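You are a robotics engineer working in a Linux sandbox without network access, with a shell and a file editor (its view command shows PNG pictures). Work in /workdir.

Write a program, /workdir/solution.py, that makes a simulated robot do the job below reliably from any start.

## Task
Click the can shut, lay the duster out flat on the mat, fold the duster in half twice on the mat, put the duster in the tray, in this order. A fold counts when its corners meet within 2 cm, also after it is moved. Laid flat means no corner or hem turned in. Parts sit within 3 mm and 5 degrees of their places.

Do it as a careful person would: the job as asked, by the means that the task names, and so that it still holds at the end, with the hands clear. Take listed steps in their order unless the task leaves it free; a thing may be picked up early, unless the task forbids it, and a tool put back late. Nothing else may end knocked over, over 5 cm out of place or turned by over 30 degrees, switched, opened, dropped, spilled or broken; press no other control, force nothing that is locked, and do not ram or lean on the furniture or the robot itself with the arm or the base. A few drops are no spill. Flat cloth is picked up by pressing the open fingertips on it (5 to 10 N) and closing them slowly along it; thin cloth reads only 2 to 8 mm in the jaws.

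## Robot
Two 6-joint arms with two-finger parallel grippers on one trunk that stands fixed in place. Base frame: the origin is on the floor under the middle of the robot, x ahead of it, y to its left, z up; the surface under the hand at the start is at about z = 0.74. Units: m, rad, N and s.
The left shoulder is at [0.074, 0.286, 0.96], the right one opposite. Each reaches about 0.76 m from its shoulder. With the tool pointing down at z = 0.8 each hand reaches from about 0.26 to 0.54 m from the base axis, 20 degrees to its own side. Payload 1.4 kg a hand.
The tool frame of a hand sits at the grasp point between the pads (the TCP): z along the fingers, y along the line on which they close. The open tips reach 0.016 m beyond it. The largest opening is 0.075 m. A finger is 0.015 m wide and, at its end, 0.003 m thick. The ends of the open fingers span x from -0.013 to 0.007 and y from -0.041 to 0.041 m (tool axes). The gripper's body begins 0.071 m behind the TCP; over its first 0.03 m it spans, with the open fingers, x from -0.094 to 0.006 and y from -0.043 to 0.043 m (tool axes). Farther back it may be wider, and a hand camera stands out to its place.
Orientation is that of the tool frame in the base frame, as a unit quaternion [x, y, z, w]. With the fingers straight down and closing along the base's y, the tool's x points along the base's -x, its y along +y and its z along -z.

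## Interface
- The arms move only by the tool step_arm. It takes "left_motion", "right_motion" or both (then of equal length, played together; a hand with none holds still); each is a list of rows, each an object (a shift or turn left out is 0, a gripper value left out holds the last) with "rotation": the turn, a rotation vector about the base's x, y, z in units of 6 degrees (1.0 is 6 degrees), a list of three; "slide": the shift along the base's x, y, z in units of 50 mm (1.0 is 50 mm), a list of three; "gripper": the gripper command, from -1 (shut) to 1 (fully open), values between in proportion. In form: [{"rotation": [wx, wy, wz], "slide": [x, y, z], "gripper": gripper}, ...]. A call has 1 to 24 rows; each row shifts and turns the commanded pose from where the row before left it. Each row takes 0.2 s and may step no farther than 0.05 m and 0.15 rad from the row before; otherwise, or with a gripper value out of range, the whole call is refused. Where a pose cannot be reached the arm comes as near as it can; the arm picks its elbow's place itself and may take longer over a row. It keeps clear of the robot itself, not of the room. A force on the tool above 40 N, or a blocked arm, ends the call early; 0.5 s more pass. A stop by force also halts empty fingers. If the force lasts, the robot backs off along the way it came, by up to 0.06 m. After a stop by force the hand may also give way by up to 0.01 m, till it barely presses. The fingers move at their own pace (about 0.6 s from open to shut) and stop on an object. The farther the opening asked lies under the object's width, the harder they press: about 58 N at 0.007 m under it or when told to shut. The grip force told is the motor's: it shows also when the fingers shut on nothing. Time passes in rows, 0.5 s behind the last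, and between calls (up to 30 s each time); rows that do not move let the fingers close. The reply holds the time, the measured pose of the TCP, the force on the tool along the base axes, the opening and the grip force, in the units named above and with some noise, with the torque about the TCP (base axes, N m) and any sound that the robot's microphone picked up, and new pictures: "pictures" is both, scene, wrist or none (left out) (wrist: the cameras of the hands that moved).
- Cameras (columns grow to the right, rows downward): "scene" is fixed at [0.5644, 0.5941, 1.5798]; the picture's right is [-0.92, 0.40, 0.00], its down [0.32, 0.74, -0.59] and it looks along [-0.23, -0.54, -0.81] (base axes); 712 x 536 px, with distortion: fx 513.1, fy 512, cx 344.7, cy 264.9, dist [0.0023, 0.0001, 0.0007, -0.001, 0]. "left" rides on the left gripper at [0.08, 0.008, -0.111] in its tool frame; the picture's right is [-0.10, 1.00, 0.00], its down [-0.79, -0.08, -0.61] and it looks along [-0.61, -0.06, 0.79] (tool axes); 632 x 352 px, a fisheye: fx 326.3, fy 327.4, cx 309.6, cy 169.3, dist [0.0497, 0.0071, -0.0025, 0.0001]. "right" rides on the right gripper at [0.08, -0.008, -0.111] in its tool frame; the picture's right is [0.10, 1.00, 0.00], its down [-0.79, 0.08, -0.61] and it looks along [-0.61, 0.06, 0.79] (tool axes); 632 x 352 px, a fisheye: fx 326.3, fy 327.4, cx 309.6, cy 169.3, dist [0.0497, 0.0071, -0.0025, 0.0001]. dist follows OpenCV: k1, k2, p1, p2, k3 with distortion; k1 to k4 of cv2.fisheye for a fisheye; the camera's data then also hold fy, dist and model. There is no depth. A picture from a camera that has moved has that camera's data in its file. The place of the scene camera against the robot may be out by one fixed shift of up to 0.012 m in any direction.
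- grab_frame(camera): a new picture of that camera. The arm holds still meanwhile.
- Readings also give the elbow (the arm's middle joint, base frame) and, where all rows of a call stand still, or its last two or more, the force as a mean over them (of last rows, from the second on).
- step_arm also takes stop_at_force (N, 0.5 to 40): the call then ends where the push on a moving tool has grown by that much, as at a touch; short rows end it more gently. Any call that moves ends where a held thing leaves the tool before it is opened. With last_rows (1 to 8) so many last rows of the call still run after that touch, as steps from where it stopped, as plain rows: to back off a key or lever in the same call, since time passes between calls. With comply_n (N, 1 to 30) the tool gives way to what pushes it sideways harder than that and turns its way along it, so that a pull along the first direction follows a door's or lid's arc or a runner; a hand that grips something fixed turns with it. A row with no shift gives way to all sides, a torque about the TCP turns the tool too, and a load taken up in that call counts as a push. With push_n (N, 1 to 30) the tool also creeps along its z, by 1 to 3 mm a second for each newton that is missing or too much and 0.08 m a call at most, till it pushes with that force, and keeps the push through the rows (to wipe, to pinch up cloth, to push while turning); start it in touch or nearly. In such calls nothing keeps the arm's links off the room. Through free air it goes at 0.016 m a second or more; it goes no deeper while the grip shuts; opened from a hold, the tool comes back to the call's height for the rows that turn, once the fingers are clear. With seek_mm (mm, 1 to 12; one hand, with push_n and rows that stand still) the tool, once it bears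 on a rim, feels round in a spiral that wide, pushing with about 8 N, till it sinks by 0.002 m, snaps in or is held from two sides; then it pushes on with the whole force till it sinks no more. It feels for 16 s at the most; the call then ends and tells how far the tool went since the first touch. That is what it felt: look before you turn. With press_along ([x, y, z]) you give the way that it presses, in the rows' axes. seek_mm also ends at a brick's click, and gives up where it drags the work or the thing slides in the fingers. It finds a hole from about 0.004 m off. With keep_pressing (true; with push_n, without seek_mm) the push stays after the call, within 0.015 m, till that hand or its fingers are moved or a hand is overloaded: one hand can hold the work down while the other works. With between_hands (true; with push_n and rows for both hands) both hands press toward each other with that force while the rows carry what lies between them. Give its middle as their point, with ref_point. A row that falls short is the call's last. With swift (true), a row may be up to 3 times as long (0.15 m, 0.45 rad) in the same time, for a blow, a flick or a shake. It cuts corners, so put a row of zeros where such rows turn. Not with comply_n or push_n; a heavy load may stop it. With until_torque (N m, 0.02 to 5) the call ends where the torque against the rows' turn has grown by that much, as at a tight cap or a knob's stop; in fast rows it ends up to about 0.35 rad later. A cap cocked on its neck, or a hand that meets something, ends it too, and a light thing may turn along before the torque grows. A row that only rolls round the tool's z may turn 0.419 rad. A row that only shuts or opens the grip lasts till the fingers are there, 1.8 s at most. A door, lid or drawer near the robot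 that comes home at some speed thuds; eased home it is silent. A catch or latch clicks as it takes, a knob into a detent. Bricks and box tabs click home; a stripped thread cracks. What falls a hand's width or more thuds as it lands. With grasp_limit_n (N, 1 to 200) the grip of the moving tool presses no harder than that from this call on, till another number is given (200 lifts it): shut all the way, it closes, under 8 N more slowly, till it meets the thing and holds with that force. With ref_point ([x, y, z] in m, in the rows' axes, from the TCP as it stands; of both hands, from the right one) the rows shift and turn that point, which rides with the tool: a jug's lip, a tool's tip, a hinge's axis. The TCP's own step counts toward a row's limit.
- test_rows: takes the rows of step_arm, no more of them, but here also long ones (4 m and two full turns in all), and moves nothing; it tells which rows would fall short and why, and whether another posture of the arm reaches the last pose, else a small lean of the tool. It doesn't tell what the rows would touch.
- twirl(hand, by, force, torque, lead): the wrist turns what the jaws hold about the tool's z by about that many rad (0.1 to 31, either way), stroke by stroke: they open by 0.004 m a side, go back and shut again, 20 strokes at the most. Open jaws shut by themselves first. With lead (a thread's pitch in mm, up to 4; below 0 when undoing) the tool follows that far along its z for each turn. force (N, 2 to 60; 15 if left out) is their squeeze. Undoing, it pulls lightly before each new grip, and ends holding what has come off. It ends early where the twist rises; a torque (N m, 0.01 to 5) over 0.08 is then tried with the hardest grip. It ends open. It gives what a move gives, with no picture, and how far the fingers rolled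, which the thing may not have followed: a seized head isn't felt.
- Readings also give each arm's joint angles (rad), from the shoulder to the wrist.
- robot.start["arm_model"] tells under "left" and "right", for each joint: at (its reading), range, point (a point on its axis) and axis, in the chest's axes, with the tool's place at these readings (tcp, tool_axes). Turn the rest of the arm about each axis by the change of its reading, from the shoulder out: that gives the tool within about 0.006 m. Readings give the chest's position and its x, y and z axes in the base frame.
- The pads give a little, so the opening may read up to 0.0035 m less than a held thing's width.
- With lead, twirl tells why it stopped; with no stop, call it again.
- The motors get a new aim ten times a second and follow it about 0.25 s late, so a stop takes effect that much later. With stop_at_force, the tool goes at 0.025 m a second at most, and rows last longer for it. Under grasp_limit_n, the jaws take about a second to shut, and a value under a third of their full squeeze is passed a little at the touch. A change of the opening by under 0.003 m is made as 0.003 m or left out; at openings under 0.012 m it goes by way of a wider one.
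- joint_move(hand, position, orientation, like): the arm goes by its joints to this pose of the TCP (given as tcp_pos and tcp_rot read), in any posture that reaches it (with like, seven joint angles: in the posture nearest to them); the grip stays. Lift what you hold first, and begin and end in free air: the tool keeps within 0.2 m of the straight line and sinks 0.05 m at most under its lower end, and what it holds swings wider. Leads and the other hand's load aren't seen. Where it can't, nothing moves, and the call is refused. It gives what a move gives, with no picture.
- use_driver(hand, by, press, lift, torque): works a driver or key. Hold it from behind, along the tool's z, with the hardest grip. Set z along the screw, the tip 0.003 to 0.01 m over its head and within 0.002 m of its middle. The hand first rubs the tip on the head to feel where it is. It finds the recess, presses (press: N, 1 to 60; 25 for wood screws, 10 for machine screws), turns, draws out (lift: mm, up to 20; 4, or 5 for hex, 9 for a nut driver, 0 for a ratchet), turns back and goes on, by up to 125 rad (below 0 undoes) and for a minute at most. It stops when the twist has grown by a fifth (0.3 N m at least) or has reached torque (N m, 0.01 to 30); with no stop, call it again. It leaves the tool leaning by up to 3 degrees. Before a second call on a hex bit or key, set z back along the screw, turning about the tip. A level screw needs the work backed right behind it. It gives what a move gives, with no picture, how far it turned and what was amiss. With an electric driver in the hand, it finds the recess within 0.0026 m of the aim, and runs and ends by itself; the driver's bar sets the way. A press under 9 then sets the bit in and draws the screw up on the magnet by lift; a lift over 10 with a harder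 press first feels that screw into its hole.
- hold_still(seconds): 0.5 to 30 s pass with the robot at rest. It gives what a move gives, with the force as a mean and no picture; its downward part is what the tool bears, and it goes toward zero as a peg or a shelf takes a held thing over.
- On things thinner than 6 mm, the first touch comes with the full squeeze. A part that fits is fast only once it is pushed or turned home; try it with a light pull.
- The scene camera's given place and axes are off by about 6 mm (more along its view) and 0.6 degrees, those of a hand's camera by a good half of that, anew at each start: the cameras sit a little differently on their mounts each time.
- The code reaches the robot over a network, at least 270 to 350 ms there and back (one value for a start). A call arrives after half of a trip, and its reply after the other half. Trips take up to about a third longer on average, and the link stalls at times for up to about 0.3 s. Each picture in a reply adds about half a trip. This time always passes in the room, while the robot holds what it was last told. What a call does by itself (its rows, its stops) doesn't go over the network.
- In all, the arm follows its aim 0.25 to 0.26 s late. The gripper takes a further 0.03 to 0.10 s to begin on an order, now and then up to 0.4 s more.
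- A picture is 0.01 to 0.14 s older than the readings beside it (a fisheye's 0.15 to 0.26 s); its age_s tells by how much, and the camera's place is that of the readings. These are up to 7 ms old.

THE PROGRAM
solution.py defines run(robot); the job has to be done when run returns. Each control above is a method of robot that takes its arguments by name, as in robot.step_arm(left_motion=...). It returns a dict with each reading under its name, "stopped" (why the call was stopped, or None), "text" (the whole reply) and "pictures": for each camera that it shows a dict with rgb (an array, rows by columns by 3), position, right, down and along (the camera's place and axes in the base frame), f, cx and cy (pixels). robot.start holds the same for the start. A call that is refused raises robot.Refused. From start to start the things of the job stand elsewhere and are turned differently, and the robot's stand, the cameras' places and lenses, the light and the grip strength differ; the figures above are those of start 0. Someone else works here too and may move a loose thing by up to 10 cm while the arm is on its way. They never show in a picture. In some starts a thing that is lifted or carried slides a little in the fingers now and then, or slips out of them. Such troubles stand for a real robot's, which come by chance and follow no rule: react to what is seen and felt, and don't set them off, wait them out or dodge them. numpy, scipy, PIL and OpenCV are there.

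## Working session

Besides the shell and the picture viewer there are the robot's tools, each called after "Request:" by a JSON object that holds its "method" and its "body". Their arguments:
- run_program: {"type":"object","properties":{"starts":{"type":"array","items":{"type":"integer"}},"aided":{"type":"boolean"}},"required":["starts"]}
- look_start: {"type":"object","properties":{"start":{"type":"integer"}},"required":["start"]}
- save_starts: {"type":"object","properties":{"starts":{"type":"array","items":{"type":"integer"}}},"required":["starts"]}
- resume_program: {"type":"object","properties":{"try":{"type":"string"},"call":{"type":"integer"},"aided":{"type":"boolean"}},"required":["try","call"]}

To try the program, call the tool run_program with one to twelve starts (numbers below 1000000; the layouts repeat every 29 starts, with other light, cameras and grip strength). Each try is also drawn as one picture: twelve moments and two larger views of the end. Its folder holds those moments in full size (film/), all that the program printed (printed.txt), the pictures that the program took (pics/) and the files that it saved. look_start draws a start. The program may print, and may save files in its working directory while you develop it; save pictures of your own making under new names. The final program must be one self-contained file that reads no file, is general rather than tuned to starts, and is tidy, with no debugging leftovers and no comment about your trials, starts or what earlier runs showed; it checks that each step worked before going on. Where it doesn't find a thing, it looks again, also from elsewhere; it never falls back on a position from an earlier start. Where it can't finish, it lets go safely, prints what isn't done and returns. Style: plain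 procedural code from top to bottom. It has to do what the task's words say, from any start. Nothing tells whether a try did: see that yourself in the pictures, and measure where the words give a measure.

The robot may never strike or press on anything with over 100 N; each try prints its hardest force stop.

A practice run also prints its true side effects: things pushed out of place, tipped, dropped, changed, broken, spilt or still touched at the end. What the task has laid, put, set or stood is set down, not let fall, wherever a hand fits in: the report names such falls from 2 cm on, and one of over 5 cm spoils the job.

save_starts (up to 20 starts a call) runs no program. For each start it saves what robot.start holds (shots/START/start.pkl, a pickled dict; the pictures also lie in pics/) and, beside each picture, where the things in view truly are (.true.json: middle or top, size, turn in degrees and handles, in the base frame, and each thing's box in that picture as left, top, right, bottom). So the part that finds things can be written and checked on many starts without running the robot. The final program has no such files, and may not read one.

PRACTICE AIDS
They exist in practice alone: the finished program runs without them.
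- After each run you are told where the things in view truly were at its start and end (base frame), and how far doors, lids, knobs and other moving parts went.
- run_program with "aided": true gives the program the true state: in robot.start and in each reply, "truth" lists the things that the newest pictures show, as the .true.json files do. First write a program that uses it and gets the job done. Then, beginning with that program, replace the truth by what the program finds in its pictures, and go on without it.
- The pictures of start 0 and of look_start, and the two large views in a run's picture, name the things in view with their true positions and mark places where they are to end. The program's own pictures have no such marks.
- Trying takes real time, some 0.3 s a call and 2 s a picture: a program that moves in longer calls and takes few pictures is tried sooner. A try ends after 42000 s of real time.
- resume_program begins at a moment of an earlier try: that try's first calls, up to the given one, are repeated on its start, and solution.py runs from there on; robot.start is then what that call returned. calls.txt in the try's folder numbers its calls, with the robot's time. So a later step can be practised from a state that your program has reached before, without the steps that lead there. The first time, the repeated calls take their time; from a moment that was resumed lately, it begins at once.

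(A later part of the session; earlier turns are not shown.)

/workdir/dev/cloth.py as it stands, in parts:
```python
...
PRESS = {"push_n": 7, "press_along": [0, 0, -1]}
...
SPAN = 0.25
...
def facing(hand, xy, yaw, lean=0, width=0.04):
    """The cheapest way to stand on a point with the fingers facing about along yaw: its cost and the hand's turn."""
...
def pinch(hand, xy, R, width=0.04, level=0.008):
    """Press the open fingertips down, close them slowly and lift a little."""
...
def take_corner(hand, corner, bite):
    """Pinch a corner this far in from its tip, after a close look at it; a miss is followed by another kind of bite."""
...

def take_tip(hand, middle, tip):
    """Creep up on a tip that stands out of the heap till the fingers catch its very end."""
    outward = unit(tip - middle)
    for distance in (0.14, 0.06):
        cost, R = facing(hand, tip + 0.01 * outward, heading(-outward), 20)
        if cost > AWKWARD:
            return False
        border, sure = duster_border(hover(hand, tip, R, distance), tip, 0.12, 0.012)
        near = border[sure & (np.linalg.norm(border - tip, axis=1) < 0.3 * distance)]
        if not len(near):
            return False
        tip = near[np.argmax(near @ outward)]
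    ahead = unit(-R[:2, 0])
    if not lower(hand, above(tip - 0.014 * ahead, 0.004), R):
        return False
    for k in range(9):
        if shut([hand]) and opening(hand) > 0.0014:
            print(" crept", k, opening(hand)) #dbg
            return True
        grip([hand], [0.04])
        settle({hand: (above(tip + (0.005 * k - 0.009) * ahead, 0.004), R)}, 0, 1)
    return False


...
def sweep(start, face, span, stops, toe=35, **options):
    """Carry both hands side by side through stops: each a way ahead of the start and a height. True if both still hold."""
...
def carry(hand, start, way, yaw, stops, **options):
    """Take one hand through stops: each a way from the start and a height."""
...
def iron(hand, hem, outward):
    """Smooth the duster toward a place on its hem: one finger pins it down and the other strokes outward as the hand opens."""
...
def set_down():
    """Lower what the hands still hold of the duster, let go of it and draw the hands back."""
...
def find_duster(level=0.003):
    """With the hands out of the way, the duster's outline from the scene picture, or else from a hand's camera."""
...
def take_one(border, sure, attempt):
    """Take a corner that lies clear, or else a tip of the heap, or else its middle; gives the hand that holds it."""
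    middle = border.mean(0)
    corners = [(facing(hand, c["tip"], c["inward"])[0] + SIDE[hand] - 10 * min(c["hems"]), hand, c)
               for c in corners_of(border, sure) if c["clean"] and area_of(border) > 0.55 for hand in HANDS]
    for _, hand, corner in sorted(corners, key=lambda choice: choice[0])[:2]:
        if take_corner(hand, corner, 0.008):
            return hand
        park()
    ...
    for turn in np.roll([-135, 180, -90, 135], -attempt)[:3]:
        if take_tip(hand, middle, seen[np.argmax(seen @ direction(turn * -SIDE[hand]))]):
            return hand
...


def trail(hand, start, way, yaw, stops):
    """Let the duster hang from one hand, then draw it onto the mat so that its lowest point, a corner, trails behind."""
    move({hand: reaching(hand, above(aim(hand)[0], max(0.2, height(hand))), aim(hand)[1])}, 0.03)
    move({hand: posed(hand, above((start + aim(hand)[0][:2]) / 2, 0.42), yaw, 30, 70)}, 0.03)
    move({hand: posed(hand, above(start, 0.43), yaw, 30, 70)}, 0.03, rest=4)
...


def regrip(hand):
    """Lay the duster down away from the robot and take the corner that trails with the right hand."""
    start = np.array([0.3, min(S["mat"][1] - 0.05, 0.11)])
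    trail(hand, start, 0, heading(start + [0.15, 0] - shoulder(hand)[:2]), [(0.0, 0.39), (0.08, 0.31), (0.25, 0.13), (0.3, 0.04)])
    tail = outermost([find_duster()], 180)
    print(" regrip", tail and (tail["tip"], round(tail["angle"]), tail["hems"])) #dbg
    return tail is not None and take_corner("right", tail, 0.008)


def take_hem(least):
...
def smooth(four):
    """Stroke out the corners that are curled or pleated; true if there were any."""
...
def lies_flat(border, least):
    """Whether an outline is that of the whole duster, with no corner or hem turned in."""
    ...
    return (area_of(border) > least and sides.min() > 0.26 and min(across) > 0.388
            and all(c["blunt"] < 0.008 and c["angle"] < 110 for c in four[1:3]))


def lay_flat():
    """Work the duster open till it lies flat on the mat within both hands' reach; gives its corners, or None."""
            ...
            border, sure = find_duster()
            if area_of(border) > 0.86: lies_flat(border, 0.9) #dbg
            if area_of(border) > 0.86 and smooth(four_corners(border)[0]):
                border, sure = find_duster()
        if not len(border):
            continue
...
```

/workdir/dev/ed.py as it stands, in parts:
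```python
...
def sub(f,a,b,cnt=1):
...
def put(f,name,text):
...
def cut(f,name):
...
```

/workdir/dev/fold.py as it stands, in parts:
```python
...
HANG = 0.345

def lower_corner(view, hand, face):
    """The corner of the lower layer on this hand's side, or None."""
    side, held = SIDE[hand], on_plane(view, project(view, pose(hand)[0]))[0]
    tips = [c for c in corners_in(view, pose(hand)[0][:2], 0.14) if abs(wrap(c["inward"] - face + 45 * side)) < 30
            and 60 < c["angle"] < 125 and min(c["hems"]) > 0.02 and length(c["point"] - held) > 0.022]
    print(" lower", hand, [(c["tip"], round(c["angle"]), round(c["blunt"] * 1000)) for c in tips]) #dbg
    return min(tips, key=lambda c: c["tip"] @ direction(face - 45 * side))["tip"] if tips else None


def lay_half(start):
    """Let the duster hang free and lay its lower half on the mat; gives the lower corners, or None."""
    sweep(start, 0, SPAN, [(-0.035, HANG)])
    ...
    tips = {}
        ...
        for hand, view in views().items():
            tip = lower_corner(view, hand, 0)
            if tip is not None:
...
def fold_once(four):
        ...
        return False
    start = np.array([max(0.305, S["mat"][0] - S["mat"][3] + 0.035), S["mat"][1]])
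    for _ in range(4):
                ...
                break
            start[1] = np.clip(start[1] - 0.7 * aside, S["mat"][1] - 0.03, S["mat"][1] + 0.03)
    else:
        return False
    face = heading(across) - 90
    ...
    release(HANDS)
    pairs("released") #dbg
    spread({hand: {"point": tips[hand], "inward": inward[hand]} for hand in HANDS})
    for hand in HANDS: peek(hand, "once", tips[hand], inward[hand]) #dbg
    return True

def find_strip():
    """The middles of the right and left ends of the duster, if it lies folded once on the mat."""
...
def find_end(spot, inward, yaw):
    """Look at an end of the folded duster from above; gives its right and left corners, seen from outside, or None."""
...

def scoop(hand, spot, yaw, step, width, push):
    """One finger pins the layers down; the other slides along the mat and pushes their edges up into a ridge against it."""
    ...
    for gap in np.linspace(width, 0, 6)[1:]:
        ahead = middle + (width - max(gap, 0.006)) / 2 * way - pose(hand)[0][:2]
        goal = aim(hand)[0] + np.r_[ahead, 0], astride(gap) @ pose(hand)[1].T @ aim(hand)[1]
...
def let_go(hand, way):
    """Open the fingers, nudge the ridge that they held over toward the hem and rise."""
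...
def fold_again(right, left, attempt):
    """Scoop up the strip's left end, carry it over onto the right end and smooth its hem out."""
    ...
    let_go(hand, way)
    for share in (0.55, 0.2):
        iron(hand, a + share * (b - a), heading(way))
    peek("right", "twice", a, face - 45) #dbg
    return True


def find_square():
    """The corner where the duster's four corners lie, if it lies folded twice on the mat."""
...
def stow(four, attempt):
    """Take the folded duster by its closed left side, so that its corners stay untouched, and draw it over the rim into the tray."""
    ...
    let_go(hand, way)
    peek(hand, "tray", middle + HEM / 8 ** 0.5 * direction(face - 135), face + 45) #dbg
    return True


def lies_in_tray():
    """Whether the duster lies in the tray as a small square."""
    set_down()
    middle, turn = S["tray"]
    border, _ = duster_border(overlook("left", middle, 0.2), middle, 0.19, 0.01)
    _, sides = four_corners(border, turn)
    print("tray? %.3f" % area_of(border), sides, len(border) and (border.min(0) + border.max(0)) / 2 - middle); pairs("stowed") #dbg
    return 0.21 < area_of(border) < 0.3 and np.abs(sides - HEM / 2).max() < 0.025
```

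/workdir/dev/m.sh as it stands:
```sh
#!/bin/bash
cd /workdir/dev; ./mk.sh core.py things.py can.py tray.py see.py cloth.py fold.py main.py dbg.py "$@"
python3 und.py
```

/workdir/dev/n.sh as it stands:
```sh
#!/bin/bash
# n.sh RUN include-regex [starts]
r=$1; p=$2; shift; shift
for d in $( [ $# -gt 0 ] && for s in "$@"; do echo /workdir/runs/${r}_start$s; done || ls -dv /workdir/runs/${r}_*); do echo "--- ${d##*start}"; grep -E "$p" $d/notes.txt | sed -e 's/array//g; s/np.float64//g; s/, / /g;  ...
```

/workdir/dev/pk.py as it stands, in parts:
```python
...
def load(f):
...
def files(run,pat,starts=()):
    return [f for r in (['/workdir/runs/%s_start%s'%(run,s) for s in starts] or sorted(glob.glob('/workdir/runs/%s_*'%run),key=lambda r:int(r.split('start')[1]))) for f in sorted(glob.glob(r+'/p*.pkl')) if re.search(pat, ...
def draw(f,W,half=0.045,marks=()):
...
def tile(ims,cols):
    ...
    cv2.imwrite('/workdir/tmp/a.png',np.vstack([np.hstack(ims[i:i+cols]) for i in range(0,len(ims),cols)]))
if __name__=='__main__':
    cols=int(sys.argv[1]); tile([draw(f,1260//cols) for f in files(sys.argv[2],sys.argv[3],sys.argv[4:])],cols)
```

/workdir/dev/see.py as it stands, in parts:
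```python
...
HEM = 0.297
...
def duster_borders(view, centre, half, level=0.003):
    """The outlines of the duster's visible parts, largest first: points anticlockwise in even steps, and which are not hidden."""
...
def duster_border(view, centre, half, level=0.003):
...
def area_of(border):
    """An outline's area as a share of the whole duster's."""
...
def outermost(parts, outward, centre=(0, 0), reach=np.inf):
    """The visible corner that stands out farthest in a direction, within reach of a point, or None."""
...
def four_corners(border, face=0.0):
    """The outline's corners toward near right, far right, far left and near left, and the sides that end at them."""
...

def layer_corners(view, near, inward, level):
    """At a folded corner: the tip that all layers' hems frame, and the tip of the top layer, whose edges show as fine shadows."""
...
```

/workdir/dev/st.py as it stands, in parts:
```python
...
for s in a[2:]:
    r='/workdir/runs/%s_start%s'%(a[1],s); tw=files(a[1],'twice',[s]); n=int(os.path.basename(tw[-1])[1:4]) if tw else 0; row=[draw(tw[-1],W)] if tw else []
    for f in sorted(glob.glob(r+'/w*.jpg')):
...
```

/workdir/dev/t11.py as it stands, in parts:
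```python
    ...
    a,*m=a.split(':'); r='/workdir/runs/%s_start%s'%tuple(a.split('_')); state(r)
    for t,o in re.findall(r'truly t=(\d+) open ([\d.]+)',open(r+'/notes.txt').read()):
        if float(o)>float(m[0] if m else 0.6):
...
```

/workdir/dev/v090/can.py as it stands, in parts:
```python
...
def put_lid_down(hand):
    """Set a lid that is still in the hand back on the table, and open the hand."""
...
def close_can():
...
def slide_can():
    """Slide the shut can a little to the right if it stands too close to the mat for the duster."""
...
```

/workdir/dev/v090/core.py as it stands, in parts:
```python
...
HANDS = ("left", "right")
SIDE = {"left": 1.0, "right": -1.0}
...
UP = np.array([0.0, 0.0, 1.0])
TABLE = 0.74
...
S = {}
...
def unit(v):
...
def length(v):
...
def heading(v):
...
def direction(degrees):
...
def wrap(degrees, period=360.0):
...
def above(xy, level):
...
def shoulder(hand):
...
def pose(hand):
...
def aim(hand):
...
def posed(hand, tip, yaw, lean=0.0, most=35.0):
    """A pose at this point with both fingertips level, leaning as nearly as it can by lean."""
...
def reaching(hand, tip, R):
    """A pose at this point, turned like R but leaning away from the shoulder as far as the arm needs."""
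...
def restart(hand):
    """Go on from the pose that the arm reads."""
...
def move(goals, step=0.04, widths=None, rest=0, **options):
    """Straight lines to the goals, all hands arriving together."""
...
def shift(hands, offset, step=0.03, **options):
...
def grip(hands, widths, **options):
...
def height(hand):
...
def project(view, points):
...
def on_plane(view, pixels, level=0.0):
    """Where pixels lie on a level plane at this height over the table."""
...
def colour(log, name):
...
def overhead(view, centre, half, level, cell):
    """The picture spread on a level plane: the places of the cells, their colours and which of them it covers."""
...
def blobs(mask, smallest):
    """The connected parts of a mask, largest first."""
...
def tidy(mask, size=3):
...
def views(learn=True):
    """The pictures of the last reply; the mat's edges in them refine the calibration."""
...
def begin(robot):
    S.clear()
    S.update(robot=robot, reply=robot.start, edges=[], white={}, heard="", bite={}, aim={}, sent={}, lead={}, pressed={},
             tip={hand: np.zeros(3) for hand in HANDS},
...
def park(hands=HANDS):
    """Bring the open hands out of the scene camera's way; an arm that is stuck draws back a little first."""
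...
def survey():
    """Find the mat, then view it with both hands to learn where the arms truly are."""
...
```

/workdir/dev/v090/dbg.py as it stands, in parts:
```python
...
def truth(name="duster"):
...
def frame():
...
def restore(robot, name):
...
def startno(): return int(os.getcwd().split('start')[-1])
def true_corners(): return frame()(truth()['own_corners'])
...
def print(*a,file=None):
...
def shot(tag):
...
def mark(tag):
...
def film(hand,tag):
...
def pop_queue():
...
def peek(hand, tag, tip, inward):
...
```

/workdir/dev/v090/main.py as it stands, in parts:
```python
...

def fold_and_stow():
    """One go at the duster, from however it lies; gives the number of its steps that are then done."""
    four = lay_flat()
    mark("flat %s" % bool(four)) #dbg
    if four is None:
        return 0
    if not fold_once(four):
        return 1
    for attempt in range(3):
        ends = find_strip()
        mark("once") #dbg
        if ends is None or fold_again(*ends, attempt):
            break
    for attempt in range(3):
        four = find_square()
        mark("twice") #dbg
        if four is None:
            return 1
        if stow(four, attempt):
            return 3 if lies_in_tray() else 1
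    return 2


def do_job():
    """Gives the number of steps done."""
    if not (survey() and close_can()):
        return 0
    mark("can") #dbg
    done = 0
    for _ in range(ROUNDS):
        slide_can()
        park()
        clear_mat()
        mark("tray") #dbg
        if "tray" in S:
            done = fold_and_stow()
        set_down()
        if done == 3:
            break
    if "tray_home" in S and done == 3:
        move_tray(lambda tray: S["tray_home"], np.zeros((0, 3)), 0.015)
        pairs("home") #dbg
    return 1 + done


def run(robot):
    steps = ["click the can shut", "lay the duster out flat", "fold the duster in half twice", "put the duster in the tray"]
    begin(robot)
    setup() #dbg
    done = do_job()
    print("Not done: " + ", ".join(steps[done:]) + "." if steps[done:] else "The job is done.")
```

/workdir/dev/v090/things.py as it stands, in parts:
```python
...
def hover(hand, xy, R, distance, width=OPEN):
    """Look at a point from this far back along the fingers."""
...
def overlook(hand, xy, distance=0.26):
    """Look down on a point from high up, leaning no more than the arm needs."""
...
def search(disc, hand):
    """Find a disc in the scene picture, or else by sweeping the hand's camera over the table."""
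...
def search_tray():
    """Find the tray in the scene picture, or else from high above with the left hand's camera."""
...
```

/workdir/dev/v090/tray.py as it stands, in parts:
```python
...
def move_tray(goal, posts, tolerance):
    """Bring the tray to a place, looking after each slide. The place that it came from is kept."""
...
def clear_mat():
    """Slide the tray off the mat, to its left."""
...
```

```bash
cd /workdir/dev && python3 - <<'P'
exec(open('ed.py').read())
cut('cloth.py','smooth')
sub('cloth.py','''            if area_of(border) > 0.86: lies_flat(border, 0.9) #dbg
            if area_of(border) > 0.86 and smooth(four_corners(border)[0]):
                border, sure = find_duster()
''','')
sub('cloth.py','''            and all(c["blunt"] < 0.008 and c["angle"] < 110 for c in four[1:3]))''','''            and (area_of(border) > least + 0.025 or all(c["blunt"] < 0.008 and c["angle"] < 110 for c in four[1:3])))''')
sub('cloth.py','''    move({hand: reaching(hand, above(aim(hand)[0], max(0.2, height(hand))), aim(hand)[1])}, 0.03)
''','''    if height(hand) < 0.2:
        move({hand: reaching(hand, above(aim(hand)[0], 0.13), aim(hand)[1])}, 0.03)
        move({hand: posed(hand, above(aim(hand)[0], 0.2), heading(aim(hand)[0] - shoulder(hand)), 10, 60)}, 0.03)
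''')
put('cloth.py','regrip','''
def regrip(hand):
    """Lay the duster down away from the robot and take the corner that trails with the right hand."""
    start = np.array([0.3, min(S["mat"][1] - 0.05, 0.11)])
    trail(hand, start, 0, heading(start + [0.15, 0] - shoulder(hand)[:2]), [(0.0, 0.39), (0.08, 0.31), (0.25, 0.13), (0.3, 0.04)])
    tail = outermost([find_duster()], 180)
    print(" regrip", tail and (tail["tip"], round(tail["angle"]), tail["hems"])) #dbg
    return tail is not None and (take_tip("right", tail["point"], tail["inward"]) or take_corner("right", tail, 0.004))
''')
sub('cloth.py','def take_tip(hand, middle, tip):','def take_tip(hand, tip, inward):')
sub('cloth.py','''    outward = unit(tip - middle)
    for distance in (0.14, 0.06):
        cost, R = facing(hand, tip + 0.01 * outward, heading(-outward), 20)''','''    outward = -direction(inward)
    for distance in (0.14, 0.06):
        cost, R = facing(hand, tip + 0.01 * outward, inward, 20)''')
sub('cloth.py','''        if take_tip(hand, middle, seen[np.argmax(seen @ direction(turn * -SIDE[hand]))]):''','''        tip = seen[np.argmax(seen @ direction(turn * -SIDE[hand]))]
        if take_tip(hand, tip, heading(middle - tip)):''')
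put('see.py','layer_corners','''
def layer_gap(view, near, inward, level):
    """At a folded corner: the tip that all layers' hems frame, and the way to it from the top layer's tip. Edges show as fine shadows."""
    grid, log, seen = overhead(view, near + 0.03 * direction(inward), 0.075, level, 0.0005)
    hems, lost = np.array([direction(inward - 45), direction(inward + 45)]), -0.04 * direction(inward)
    cloth = blobs(tidy(colour(log, "yellow") & seen), 8000)
    if not cloth:
        return near, lost
    shade = cv2.GaussianBlur(log[..., :2].mean(2), (0, 0), 1.3)
    edge = np.hypot(cv2.Sobel(shade, -1, 1, 0), cv2.Sobel(shade, -1, 0, 1))
    edge /= np.median(edge[cloth[0]]) + 1e-6
    plain = cloth[0] & ~np.any(blobs(edge > 2.7, 70), axis=0)
    top = blobs(cv2.distanceTransform(plain.astype(np.uint8), cv2.DIST_L2, 5) > 10, 1000)

    def tip_of(mask, reach):
        inside = grid[mask] @ hems.T
        return inside[inside.sum(1) < inside.sum(1).min() + reach].min(0) @ hems

    tip = tip_of(cloth[0], 0.03)
    depth = (grid - tip) @ hems.T
    inner = (cv2.erode(cloth[0].astype(np.uint8), np.ones((21, 21), np.uint8)) > 0) & (depth.min(2) > 0.026) & (depth.sum(2) < 0.1)
    DBG[:] = grid, log, top and top[0], ~plain, (edge[inner] > 4).sum() #dbg
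    if not top or (edge[inner] > 4).sum() > 300:
        return tip, lost
    return tip, tip - tip_of(top[0], 0.008) + 0.011 * direction(inward)
''')
put('fold.py','lay_half','''
def lay_half(start, face):
    """Let the duster hang free and lay its lower half on the mat; gives the lower corners, or None."""
    sweep(start, face, SPAN, [(-0.035, HANG)])
    sweep(start, face, SPAN, [(-0.035, 0.26), (0.045, 0.19), (0.215, 0.09), (0.14, 0.075)])
    tips = {}
    for ahead in (0.08, 0.05, 0.02):
        if not sweep(start, face, SPAN, [(ahead, 0.04)], pictures="wrist"):
            break
        for hand, view in views().items():
            tip = lower_corner(view, hand, 0)
            if tip is not None:
                tips[hand] = tip
        if len(tips) == 2:
            return tips
    return None


def check_corner(hand, corner, inward, level=0.005):
    """Look closely at a folded corner; gives its tip, and the way that the top layer's tip falls short of it."""
    spot = corner + 0.03 * direction(inward)
    view = hover(hand, spot, posed(hand, above(spot, 0.08), inward)[1], 0.075)
    found = layer_gap(view, corner, inward, level); keep_view(view, hand, sys._getframe(1).f_code.co_name, *found, inward, level) #dbg
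    return layer_gap(view, corner, inward, level)


def square_up(eye, corner, inward, level):
    """Stroke the top layer toward the corner where all four should meet; true if they then do."""
    for strokes in range(3):
        corner, gap = check_corner(eye, corner, inward, level)
        if length(gap) < 0.013 or strokes == 2:
            break
        if eye == "right":
            park([eye])
        iron("left", corner + 0.02 * direction(inward) + 0.02 * unit(gap) - 0.5 * gap, heading(gap))
        if eye == "right":
            park(["left"])
    return length(gap) < 0.019
''')
sub('fold.py','def lower_corner(view, hand, face):','def lower_corner(view, hand):')
sub('fold.py','c["inward"] - face + 45 * side)) < 30','c["inward"] + 45 * side)) < 30')
sub('fold.py','direction(face - 45 * side))["tip"]','direction(-45 * side))["tip"]')
sub('fold.py','lower_corner(view, hand, 0)','lower_corner(view, hand)')
sub('fold.py','''    start = np.array([max(0.305, S["mat"][0] - S["mat"][3] + 0.035), S["mat"][1]])''','''    start, face = np.array([max(0.305, S["mat"][0] - S["mat"][3] + 0.035), S["mat"][1]]), 0.0''')
sub('fold.py','lay_half(start)\n','lay_half(start, face)\n')
sub('fold.py','''S["mat"][1] + 0.03)
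    else:''','''S["mat"][1] + 0.03)
            face = np.clip(face - 0.6 * (heading(across) - 90), -12, 12)
    else:''')
sub('fold.py','''    for hand in HANDS: peek(hand, "once", tips[hand], inward[hand]) #dbg
    return True''','''    gaps = [length(check_corner(hand, tips[hand], inward[hand], 0.003)[1]) for hand in HANDS]
    return max(gaps) < 0.018''')
sub('fold.py','''    for share in (0.55, 0.2):
        iron(hand, a + share * (b - a), heading(way))
    peek("right", "twice", a, face - 45) #dbg
    return True''','''    for share in (0.55, 0.18):
        iron(hand, a + share * (b - a) - 0.008 * way, heading(way))
    return True''')
put('fold.py','find_square','''
def square_corners(border, face=0.0):
    """An outline's corners if it is that of the duster folded twice, else None."""
    four, sides = four_corners(border, face)
    print("square? %.3f" % area_of(border), sides); pairs(" truly") #dbg
    even = np.abs(sides - HEM / 2).max() < 0.025 and np.abs(sides[:2] - sides[2:]).max() < 0.023
    return four if 0.21 < area_of(border) < 0.3 and even else None


def open_corner(four):
    """Where the duster's own four corners lie, and the way inward from there."""
    return four[0]["tip"], heading(four[2]["tip"] - four[0]["tip"])
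''')
sub('fold.py','''    peek(hand, "tray", middle + HEM / 8 ** 0.5 * direction(face - 135), face + 45) #dbg
''','')
put('fold.py','lies_in_tray','''
def lies_in_tray():
    """Whether the duster lies in the tray as a small square whose corners meet."""
    set_down()
    middle, turn = S["tray"]
    four = square_corners(duster_border(overlook("left", middle, 0.2), middle, 0.19, 0.01)[0], turn)
    return four is not None and length((four[0]["tip"] + four[2]["tip"]) / 2 - middle) < 0.035 and square_up("left", *open_corner(four), 0.012)
''')
put('main.py','fold_and_stow','''
def fold_and_stow():
    """One go at the duster, from however it lies. The number of steps that are done is kept up to date."""
    S["done"], four = 1, lay_flat()
    mark("flat %s" % bool(four)) #dbg
    if four is None:
        return
    S["done"] = 2
    if not fold_once(four):
        return
    for attempt in range(3):
        ends = find_strip()
        mark("once") #dbg
        if ends is None or fold_again(*ends, attempt):
            break
    for attempt in range(3):
        four = square_corners(find_duster()[0])
        if four is None or not square_up("right", *open_corner(four), 0.007):
            S["done"] = 2
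            return
        S["done"], four = 3, square_corners(find_duster()[0]) or four
        mark("twice") #dbg
        if stow(four, attempt):
            mark("stowed") #dbg
            S["done"] = 4 if lies_in_tray() else 2
            return
''')
put('main.py','do_job','''
def do_job():
    if not (survey() and close_can()):
        return
    mark("can") #dbg
    S["done"] = 1
    for _ in range(ROUNDS):
        if S["reply"]["time"] > LIMIT: return #dbg
        slide_can()
        park()
        clear_mat()
        mark("tray") #dbg
        if "tray" in S:
            fold_and_stow()
        set_down()
        if S["done"] == len(STEPS):
            break
    if "tray_home" in S and S["done"] == len(STEPS):
        move_tray(lambda tray: S["tray_home"], np.zeros((0, 3)), 0.015)
        pairs("home") #dbg
''')
put('main.py','run','''
def run(robot):
    begin(robot)
    setup() #dbg
    try:
        do_job()
    except robot.Refused as refusal:
        print("The robot refused a move:", refusal)
        for hand in HANDS:
            restart(hand)
        put_lid_down("right")
        set_down()
    missing = STEPS[S["done"]:]
    print("Not done: " + ", ".join(missing) + "." if missing else "The job is done.")
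''')
sub('main.py','def fold_and_stow():','''STEPS = ("click the can shut", "lay the duster out flat", "fold the duster in half twice", "put the duster in the tray")


def fold_and_stow():''')
sub('main.py','''        put_lid_down("right")
''','''        if S["done"] == 0 and "lid_from" in S:
            put_lid_down("right")
''')
sub('core.py','S.update(robot=robot,','S.update(robot=robot, done=0,')
P
cat >> dbg.py <<'P'
DBG=[]
def keep_view(v, hand, tag, tip, gap, inward, level):
    tag={'fold_once':'once','square_up':'tray' if level>0.01 else 'twice'}.get(tag,tag); c = pairs(tag + hand[0]); print(' gap %.0f (%.0f,%.0f) e%d'%(length(gap)*1000,*(-gap*1000),DBG[4] if DBG else -1))
    pickle.dump(({k: x for k, x in v.items() if k != "log"}, {k: x for k, x in S.items() if k in ("error", "tip", "mat", "white", "tray")}, c, tip, inward), open("p%03d_%s.pkl" % (COUNT[0], tag), "wb"))
_fold_once=fold_once
def fold_once(four):
    c=true_corners(); S['roles']=[int(np.argmin(np.linalg.norm(c[:,:2]-four[k]['point'],axis=1))) for k in (1,0,3,2)]; return _fold_once(four)
def pairs(tag):
    t=truth(); c=frame()(t['own_corners']); c=c[S.get('roles',np.argsort(c[:,2]))]
    print('#%d'%shot(tag),tag.strip(),'%.2f'%t['lies_open'],((c-TABLE*UP)*1000).round().astype(int).tolist()); return c
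P
cat > rel.py <<'P'
import sys,glob,re,numpy as np
# rel.py RUN [starts]: corner offsets per stage, compact; order LR UR UL LL
for r in ['/workdir/runs/%s_start%s'%(sys.argv[1],s) for s in sys.argv[2:]] or sorted(glob.glob('/workdir/runs/%s_*'%sys.argv[1]),key=lambda r:int(r.split('start')[1])):
    out=[]
    for l in open(r+'/notes.txt'):
        m=re.match(r'#(\d+) (\w+) ([\d.]+) (\[\[.*\]\])',l); l=l.rstrip()
        if m and m.group(2) not in ('truly','lifted','coming','released'):
            c=np.array(eval(m.group(4))); f=lambda v:'%d,%d,%d'%tuple(v); t=m.group(2)
            if t=='oncer': out.append('R '+f(c[1]-c[0]))
            elif t=='oncel': out.append('L '+f(c[2]-c[3]))
            else:
                d=c[:,None]-c[None]; out.append('%s %d/%d'%(t[:5],np.linalg.norm(d[...,:2],axis=2).max(),np.linalg.norm(d,axis=2).max())+(' ('+' '.join(f(v) for v in c[1:]-c[0])+')' if t not in ('scooped','raised','rim','down','home') else ''))
        elif l.startswith(' gap'): out[-1]+=re.sub(r' \(.*\)| e0$','',l).replace('gap ','g')
        elif l.startswith(' scoop'): out.append('o'+l.split()[-1])
        elif l.startswith(' half'): out.append('h%s/%s'%(l.split()[4],l.split()[-1]))
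        elif l.startswith(' behind') and float(l.split()[1])>0.3: out.append('BEHIND')
        elif l.startswith('== flat'): out.append('\n  '+l[3:].replace('True ',''))
        elif re.match('strip|square',l): out.append(l[:2]+str([round(float(x)*1000) for x in re.search(r'\[(.*?)\]',l).group(1).split()]).replace(' ',''))
        elif re.match(r'Not|The |{',l): out.append(l[:90] if l[0]=='{' else l[:15])
    print('---',r.split('start')[1],'|'.join(out))
P
cat > e47.py <<'P'
V={}; LIMIT=1100; ROUNDS=3
def setup(): pass
P
./m.sh e47.py
```

```text
dups ['play', 'fold_once', 'report', 'pairs']
shadow cloth in layer_gap
undefined run {'refusal'}
```

```bash
cd /workdir/dev && cat > ed2.py <<'P'
import sys
exec(open('pk.py').read().split("if __name__")[0]); DBG=[]
F=[f for run in sys.argv[1].split(',') for f in files(run,sys.argv[2],sys.argv[4:])]; cols=int(sys.argv[3]); W=1260//cols
ims=[];errs=[]
for f in F:
    v,c,tip,inward=load(f); lev=0.012 if 'tray' in f else 0.007 if 'twice' in f else 0.003
    near=c[np.linalg.norm(c[:,:2]-tip,axis=1)<0.12]; P=on_plane(v,project(v,near),lev)
    t,gap=layer_gap(v,tip,inward,lev)
    true=np.linalg.norm(near[:,None,:2]-near[None,:,:2],axis=2).max()*1000 if len(near) else 99; got=length(gap)*1000; errs.append((round(true),round(got)))
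    grid,log,top,lines,_=DBG; im=np.clip(np.exp(log)[...,::-1],0,255).astype(np.uint8); im[lines]=im[lines]*0.75
    if len(top): im[top]=im[top]*0.85+35
    Q=lambda p:tuple(int(x) for x in ((p-grid[0,0])/0.0005)[::-1]); im=im.copy()
    for p in P: cv2.circle(im,Q(p),3,(0,0,255),-1)
    for p in (t,t-gap): cv2.circle(im,Q(p),6,(255,0,0),2)
    im=cv2.resize(im[::-1,::-1][20:-20,20:-20],(W,W),interpolation=cv2.INTER_AREA).copy(); cv2.putText(im,'%s:%s %.0f/%.0f'%(f.split('start')[1].split('/')[0],f.split('/p')[-1][1:3],got,true),(2,11),0,.4,(255,255,255),1); ims.append(im)
print(*['%d:%d'%e for e in sorted(errs)])
tile(ims,cols)
P
python3 ed2.py 091,083 "once|tray" 10; grep "== once" ../runs/091_start17/notes.txt; cat callat.sh; ./callat.sh 091_start17 $(grep "== once" ../runs/091_start17/notes.txt | sed 's/.*t=//')
```

```text
4:3 4:4 4:6 5:7 5:7 5:8 5:11 6:6 7:5 7:8 7:9 7:10 7:11 8:5 8:7 8:7 8:7 8:10 8:14 9:8 9:8 9:9 9:10 9:11 9:11 9:13 10:5 10:8 10:11 11:6 11:40 14:17 16:11 16:15 17:16 17:19 17:20 19:18 19:23 20:19 22:13 23:5 24:15 24:22 25:4 26:19 32:1 38:40 39:40 48:40 84:40
== once t=345
#!/bin/bash
awk -v t=$2 '$2>=t-3 && $2<=t+3' /workdir/runs/$1/calls.txt | tr '\n' ';'; echo
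155 344.9 s step_arm;156 345.2 s grab_frame;157 346.6 s grab_frame;
```

```bash
cd /workdir/dev && cat > e48.py <<'P'
V={}; LIMIT=9999; ROUNDS=1
def setup(): pass
def roles_strip():
    c=true_corners(); o=np.argsort(c[:,1]); r=sorted(o[:2],key=lambda i:c[i,2]); l=sorted(o[2:],key=lambda i:-c[i,2]); S['roles']=r+l
def run(robot):
    restore(robot, "091_start%d" % startno()); park(); S["tray"]=search_tray(); roles_strip()
    globals().update(lay_flat=lambda:1, fold_once=lambda four:True)
    fold_and_stow(); print(S["done"])
P
./m.sh e48.py
```

```text
dups ['play', 'fold_once', 'run', 'report', 'pairs']
shadow cloth in layer_gap
undefined run {'refusal'}
```

Request:
{"method": "resume_program", "body": {"try": "091_start17", "call": 155, "aided": true}}

```text
start 17: the program ran to its end; ended at 523 s after 96 calls; force stops 0; side effects: none; picture: runs/092_start17/film.png
truly, at the start (base frame, m): wax can middle [0.312, -0.273, 0.759], turned 80.0 degrees; wax can lid middle [0.384, -0.114, 0.746], turned -31.0 degrees; duster middle [0.521, -0.217, 0.758], its own corners [[0.472, -0.187, 0.741], [0.432, -0.268, 0.751], [0.586, -0.185, 0.741], [0.559, -0.109, 0.742]], 24% lying open; mat top [0.46, 0.105, 0.74], turned -90.0 degrees; tray top [0.554, 0.325, 0.744], turned -73.0 degrees; crayon middle [0.371, -0.361, 0.748], turned -20.0 degrees; tray middle [0.554, 0.325, 0.755], turned -73.0 degrees
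truly, at the end (base frame, m): wax can middle [0.311, -0.273, 0.759], turned 80.0 degrees; wax can lid middle [0.311, -0.273, 0.777], turned -57.0 degrees; duster middle [0.506, 0.422, 0.75], its own corners [[0.439, 0.356, 0.754], [0.436, 0.359, 0.75], [0.428, 0.351, 0.752], [0.428, 0.369, 0.753]], 26% lying open; mat top [0.46, 0.105, 0.74], turned -90.0 degrees; tray top [0.5, 0.417, 0.744], turned -91.0 degrees; tray middle [0.5, 0.417, 0.755], turned -91.0 degrees; crayon middle [0.371, -0.361, 0.748], turned -20.0 degrees; blue shorts middle [0.475, -0.625, 0.766], its own corners (two of the hem, then the upper outer ends) [[0.503, -0.548, 0.741], [0.511, -0.725, 0.741], [0.47, -0.614, 0.761], [0.5, -0.605, 0.768]], the middle of its top edge [0.515, -0.554, 0.765], 21% lying open
```

```bash
cd /workdir/dev; python3 rel.py 092; python3 ed2.py 092 . 6; cp ../tmp/a.png ../tmp/b.png; python3 both.py . 092_17; python3 -c "
import cv2,numpy as np
a,b=cv2.imread('../tmp/a.png'),cv2.imread('../tmp/b.png'); cv2.imwrite('../tmp/a.png',np.vstack([a[:,:1260],b]))"
```

```text
--- 17 
  flat t=347|st[280,146,306,142]|o7.2|sq[149,153,146,153]|twice 10/10 (-8,-6,1 -9,-3,5 0,-9,4) g8|sq[149,154,145,154]|o9.5|scoop 15/15|raise 15/15|rim 15/15|down 19/19|sq[149,149,138,159]|trayl 18/18 (-7,-9,0 -9,9,3 3,-2,4) g21 e109|trayl 18/18 (-7,-8,3 -9,10,4 4,-2,4) g20 e76|trayl 18/18 (-8,-8,2 -8,10,3 3,-3,4) g20
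10:8 18:20 18:20 19:21
```

View /workdir/tmp/a.png

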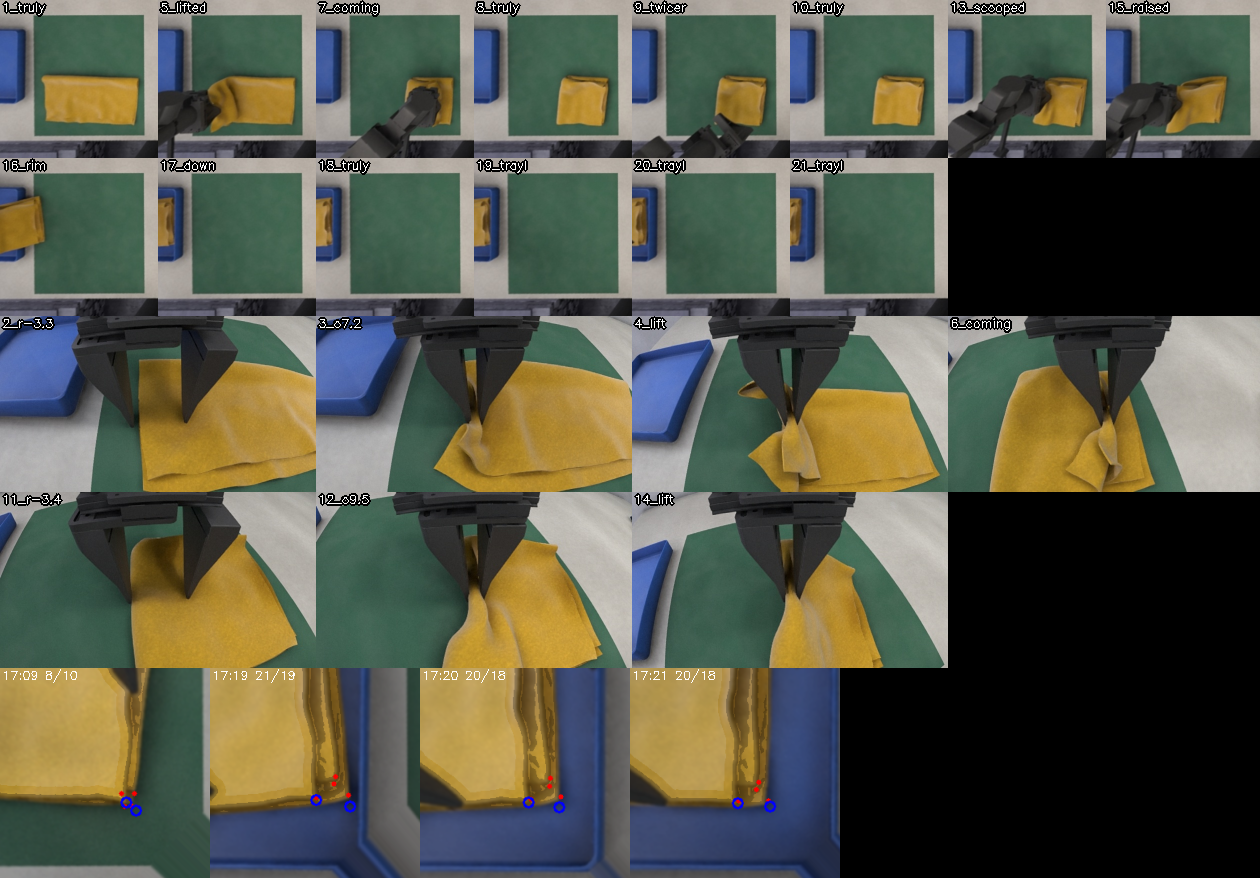

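```bash
cd /workdir/dev && grep -E "== twice|scoop " ../runs/092_start17/notes.txt; ./callat.sh 092_start17 $(grep "== twice" ../runs/092_start17/notes.txt | sed 's/.*t=//'); python3 - <<'P'
exec(open('ed.py').read())
sub('fold.py','def scoop(hand, spot, yaw, step, width, push):','def scoop(hand, spot, yaw, step, width, push, follow=0.5):')
sub('fold.py','(width - max(gap, 0.006)) / 2 * way','(width - max(gap, 0.006)) * follow * way')
P
cat > e49.py <<'P'
V={}; LIMIT=9999; ROUNDS=1
def setup(): pass
def stow(four, attempt):
    hand, width = "left", V.get("w",0.05)
    face, spot = heading(four[2]["tip"] - four[3]["tip"]), (four[2]["tip"] + four[3]["tip"]) / 2
    S["tray"] = search_tray() or S["tray"]
    near, far = find_end(spot, face - 90, face)
    face, spot = heading(far - near), near + V.get("at",0.5)*(far-near)
    scoop(hand, spot, face, V.get("step",0.0024), width, dict(PRESS, push_n=9.5), V.get("follow",0.5))
    pairs("sc")
    start = pose(hand)[0][:2]
    carry(hand, start, direction(face + 90), face, V["up"]); pairs("up")
    middle, face = S["tray"][0], wrap(S["tray"][1], 90)
    way = direction(face + 90)
    for k,s in enumerate(V["path"]):
        carry(hand, middle, way, face, [s]); pairs("p%d"%k); film(hand,"p%d"%k)
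    let_go(hand, way*V.get("nudge",1)); pairs("open"); film(hand,"open")
def run(robot):
    restore(robot, "091_start%d" % startno()); S.pop("roles",None); V.update(pop_queue()); print(V); S["roles"]=np.argsort(true_corners()[:,2]); pairs("start")
    stow(square_corners(find_duster()[0]), 0)
P
cat > queue.txt <<'P'
dict(follow=0.62,up=[(-0.01, 0.03), (0.0, 0.06), (0.05, 0.06)],path=[(-0.06,0.06),(-0.02, 0.05), (0.015, 0.025), (0.04, 0.012), (0.028, 0.008)])
dict(follow=0.62,up=[(-0.01, 0.03), (0.0, 0.07), (0.05, 0.07)],path=[(-0.06,0.07),(0.012, 0.065), (0.025, 0.035), (0.04, 0.02), (0.04, 0.016)])
P
./m.sh e49.py
```

```text
 scoop slid 2 -0.9/6/13 STOP -0.8/8/10 -0.5/6/13 -0.3/1/12 -0.5/3/15 o 7.2
== twice t=435
 scoop slid 1 -0.8/5/10 -1.1/8/13 0.8/-0/9 0.8/-4/9 0.5/-3/11 o 9.5
203 435.0 s step_arm;204 435.3 s grab_frame;205 436.8 s grab_frame;206 437.3 s grab_frame;
dups ['play', 'fold_once', 'stow', 'run', 'report', 'pairs']
shadow cloth in layer_gap
undefined run {'refusal'}
```

```bash
cd /workdir/dev && python3 - <<'P'
exec(open('ed.py').read())
sub('fold.py','push, follow=0.5):','push):')
sub('fold.py','(width - max(gap, 0.006)) * follow * way','((width - max(gap, 0.006)) / 2 + V.get("lead", 0) * gap / width) * way')
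sub('e49.py',', V.get("follow",0.5))',')')
P
sed -i 's/follow=0.62/lead=0.01/' queue.txt; ./m.sh e49.py
```

```text
dups ['play', 'fold_once', 'stow', 'run', 'report', 'pairs']
shadow cloth in layer_gap
undefined run {'refusal'}
```

Request:
{"method": "resume_program", "body": {"try": "092_start17", "call": 203, "aided": true}}

```text
start 17: the program ran to its end; ended at 490 s after 44 calls; force stops 0; side effects: none; picture: runs/093_start17/film.png
truly, at the start (base frame, m): wax can middle [0.312, -0.273, 0.759], turned 80.0 degrees; wax can lid middle [0.384, -0.114, 0.746], turned -31.0 degrees; duster middle [0.521, -0.217, 0.758], its own corners [[0.472, -0.187, 0.741], [0.432, -0.268, 0.751], [0.586, -0.185, 0.741], [0.559, -0.109, 0.742]], 24% lying open; mat top [0.46, 0.105, 0.74], turned -90.0 degrees; tray top [0.554, 0.325, 0.744], turned -73.0 degrees; crayon middle [0.371, -0.361, 0.748], turned -20.0 degrees; tray middle [0.554, 0.325, 0.755], turned -73.0 degrees
truly, at the end (base frame, m): wax can middle [0.311, -0.273, 0.759], turned 80.0 degrees; wax can lid middle [0.311, -0.273, 0.777], turned -57.0 degrees; duster middle [0.493, 0.402, 0.75], its own corners [[0.427, 0.335, 0.756], [0.425, 0.336, 0.752], [0.419, 0.328, 0.751], [0.416, 0.352, 0.755]], 26% lying open; mat top [0.46, 0.105, 0.74], turned -90.0 degrees; tray top [0.5, 0.417, 0.744], turned -91.0 degrees; tray middle [0.5, 0.417, 0.755], turned -91.0 degrees; crayon middle [0.371, -0.361, 0.748], turned -20.0 degrees; blue shorts middle [0.475, -0.625, 0.766], its own corners (two of the hem, then the upper outer ends) [[0.503, -0.548, 0.741], [0.511, -0.725, 0.741], [0.47, -0.614, 0.761], [0.5, -0.605, 0.768]], the middle of its top edge [0.515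, -0.554, 0.765], 21% lying open
```

Request:
{"method": "resume_program", "body": {"try": "092_start17", "call": 203, "aided": true}}

```text
start 17: the program ran to its end; ended at 488 s after 43 calls; force stops 0; side effects: none; picture: runs/094_start17/film.png
truly, at the start (base frame, m): wax can middle [0.312, -0.273, 0.759], turned 80.0 degrees; wax can lid middle [0.384, -0.114, 0.746], turned -31.0 degrees; duster middle [0.521, -0.217, 0.758], its own corners [[0.472, -0.187, 0.741], [0.432, -0.268, 0.751], [0.586, -0.185, 0.741], [0.559, -0.109, 0.742]], 24% lying open; mat top [0.46, 0.105, 0.74], turned -90.0 degrees; tray top [0.554, 0.325, 0.744], turned -73.0 degrees; crayon middle [0.371, -0.361, 0.748], turned -20.0 degrees; tray middle [0.554, 0.325, 0.755], turned -73.0 degrees
truly, at the end (base frame, m): wax can middle [0.311, -0.273, 0.759], turned 80.0 degrees; wax can lid middle [0.311, -0.273, 0.777], turned -57.0 degrees; duster middle [0.502, 0.409, 0.751], its own corners [[0.448, 0.338, 0.755], [0.444, 0.34, 0.75], [0.436, 0.319, 0.754], [0.436, 0.352, 0.754]], 27% lying open; mat top [0.46, 0.105, 0.74], turned -90.0 degrees; tray top [0.5, 0.417, 0.744], turned -91.0 degrees; tray middle [0.5, 0.417, 0.755], turned -91.0 degrees; crayon middle [0.371, -0.361, 0.748], turned -20.0 degrees; blue shorts middle [0.475, -0.625, 0.766], its own corners (two of the hem, then the upper outer ends) [[0.503, -0.548, 0.741], [0.511, -0.725, 0.741], [0.47, -0.614, 0.761], [0.5, -0.605, 0.768]], the middle of its top edge [0.515, -0.554, 0.765], 21% lying open
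```

```bash
cd /workdir/dev; for r in 093 094; do python3 rel.py $r; ./n.sh $r "scoop "; done; python3 both.py "^w.*(_p[0-4]|open|_o)" 093_17 094_17
```

```text
--- 17 {'lead': 0.01, 'up': [(-0.01, 0.03), (0.0, 0.06), (0.05, 0.06)], 'path': [(-0.06, 0.06), (|start 10/10 (-8,-6,1 -1,-9,4 -9,-3,5)|sq[149,154,146,154]|o7.5|sc 15/15 (-7,-5,2 1,-5,5 -9,7,5)|up 17/17 (-9,-6,0 -1,-5,2 -9,10,5)|p0 15/19 (-8,-6,-1 2,-4,2 -8,8,13)|p1 18/18 (-7,-5,3 2,0,5 -6,13,0)|p2 22/22 (-6,-8,0 3,-1,4 -6,14,3)|p3 23/23 (-7,-8,1 2,0,5 -8,15,4)|p4 22/22 (-6,-8,0 2,-1,4 -8,14,4)|open 24/24 (-6,-8,-1 2,-1,4 -9,16,3)
--- 17
 scoop slid 2 -0.9/1/9 -1.5/3/12 -0.4/-3/10 1.8/-11/10 1.5/-8/10 o 7.5|
--- 17 {'lead': 0.01, 'up': [(-0.01, 0.03), (0.0, 0.07), (0.05, 0.07)], 'path': [(-0.06, 0.07), (|start 10/10 (-8,-6,1 -1,-9,4 -9,-3,5)|sq[149,154,145,155]|o4.3|sc 20/20 (-8,-6,2 0,-8,6 -12,9,6)|up 18/19 (-9,-9,2 2,-7,5 -8,9,2)|p0 23/23 (-8,-17,4 4,-5,1 -9,6,6)|p1 32/32 (-9,-21,6 3,-3,5 -9,11,3)|p2 33/33 (-8,-21,4 3,-2,5 -9,12,5)|p3 33/33 (-8,-21,3 3,-2,4 -9,12,4)|p4 33/33 (-8,-21,3 3,-2,4 -9,12,4)|open 33/33 (-8,-21,4 4,-2,5 -8,12,4)
--- 17
 scoop slid 1 -1.0/2/9 -1.7/3/12 0.0/-3/10 1.3/-9/9 1.5/-6/9 o 4.3|
```

View /workdir/tmp/a.png

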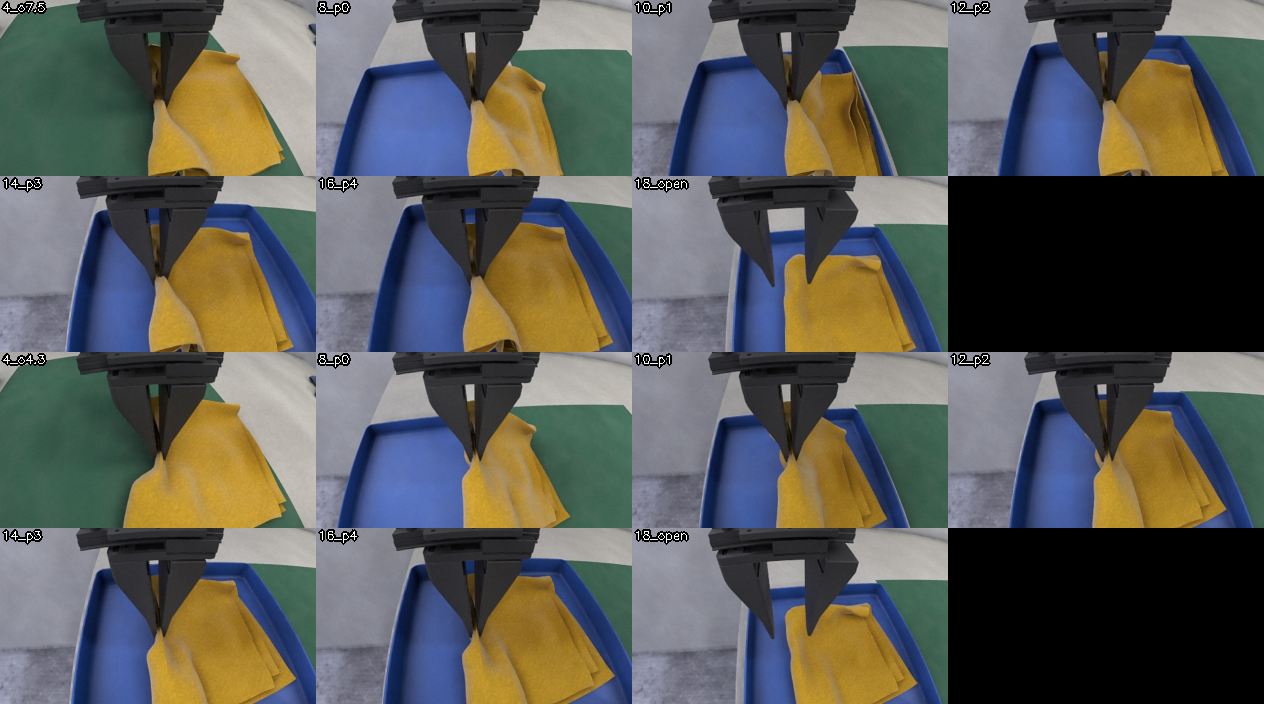

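```bash
cd /workdir/dev && cat > e50.py <<'P'
V={}; LIMIT=9999; ROUNDS=1
def setup(): pass
def stow(four, attempt):
    hand = "left"
    S["tray"] = search_tray() or S["tray"]
    out = heading(four[2]["tip"] - four[0]["tip"]); spot = four[2]["point"]
    R = posed(hand, above(spot, 0), out, most=40)[1]
    corner = outermost(duster_borders(hover(hand, spot, R, 0.08), spot, 0.1, 0.005), out, spot, 0.04); spot = corner["point"]
    if V["kind"] == "straddle":
        pinch(hand, spot - V["bite"] * direction(out), R, V["w"], 0.011); yaw = 0
    else:
        scoop(hand, spot, out - 90, V.get("step",0.0024), V["w"], dict(PRESS, push_n=9.5)); yaw = -90
    pairs("sc"); film(hand,"p")
    start = pose(hand)[0][:2]; high = V["high"]
    carry(hand, start, direction(out), out + yaw, [(0.0, 0.03), (0.01, high)]); pairs("up")
    middle, out = S["tray"][0], wrap(S["tray"][1], 90) + 45
    way = direction(out)
    for k,s in enumerate([(-0.13,high),(0.0,high),(0.06,0.03),(0.085,0.01)]):
        carry(hand, middle, way, out + yaw, [s]); pairs("p%d"%k); film(hand,"p%d"%k)
    grip([hand],[0.02,0.04,0.04,0.04]); shift([hand],0.07*UP); pairs("open"); film(hand,"open")
def run(robot):
    restore(robot, "091_start%d" % startno()); S.pop("roles",None); V.update(pop_queue()); print(V); S["roles"]=np.argsort(true_corners()[:,2]); pairs("start")
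    stow(square_corners(find_duster()[0]), 0); overlook("left",S["tray"][0],0.2); film("left","open")
P
cat > queue.txt <<'P'
dict(kind="straddle",bite=0.014,w=0.065,high=0.06)
dict(kind="scoop",w=0.05,high=0.06)
P
./m.sh e50.py
```

```text
dups ['play', 'fold_once', 'stow', 'run', 'report', 'pairs']
shadow cloth in layer_gap
undefined run {'refusal'}
```

Request:
{"method": "resume_program", "body": {"try": "092_start17", "call": 203, "aided": true}}

```text
start 17: the program ran to its end; ended at 488 s after 35 calls; force stops 0; side effects: none; picture: runs/095_start17/film.png
truly, at the start (base frame, m): wax can middle [0.312, -0.273, 0.759], turned 80.0 degrees; wax can lid middle [0.384, -0.114, 0.746], turned -31.0 degrees; duster middle [0.521, -0.217, 0.758], its own corners [[0.472, -0.187, 0.741], [0.432, -0.268, 0.751], [0.586, -0.185, 0.741], [0.559, -0.109, 0.742]], 24% lying open; mat top [0.46, 0.105, 0.74], turned -90.0 degrees; tray top [0.554, 0.325, 0.744], turned -73.0 degrees; crayon middle [0.371, -0.361, 0.748], turned -20.0 degrees; tray middle [0.554, 0.325, 0.755], turned -73.0 degrees
truly, at the end (base frame, m): wax can middle [0.311, -0.273, 0.759], turned 80.0 degrees; wax can lid middle [0.311, -0.273, 0.777], turned -57.0 degrees; duster middle [0.509, 0.416, 0.751], its own corners [[0.458, 0.34, 0.759], [0.447, 0.344, 0.755], [0.436, 0.338, 0.753], [0.449, 0.346, 0.756]], 26% lying open; mat top [0.46, 0.105, 0.74], turned -90.0 degrees; tray top [0.5, 0.417, 0.744], turned -91.0 degrees; tray middle [0.5, 0.417, 0.755], turned -91.0 degrees; crayon middle [0.371, -0.361, 0.748], turned -20.0 degrees; blue shorts middle [0.475, -0.625, 0.766], its own corners (two of the hem, then the upper outer ends) [[0.503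, -0.548, 0.741], [0.511, -0.725, 0.741], [0.47, -0.614, 0.761], [0.5, -0.605, 0.768]], the middle of its top edge [0.515, -0.554, 0.765], 21% lying open
```

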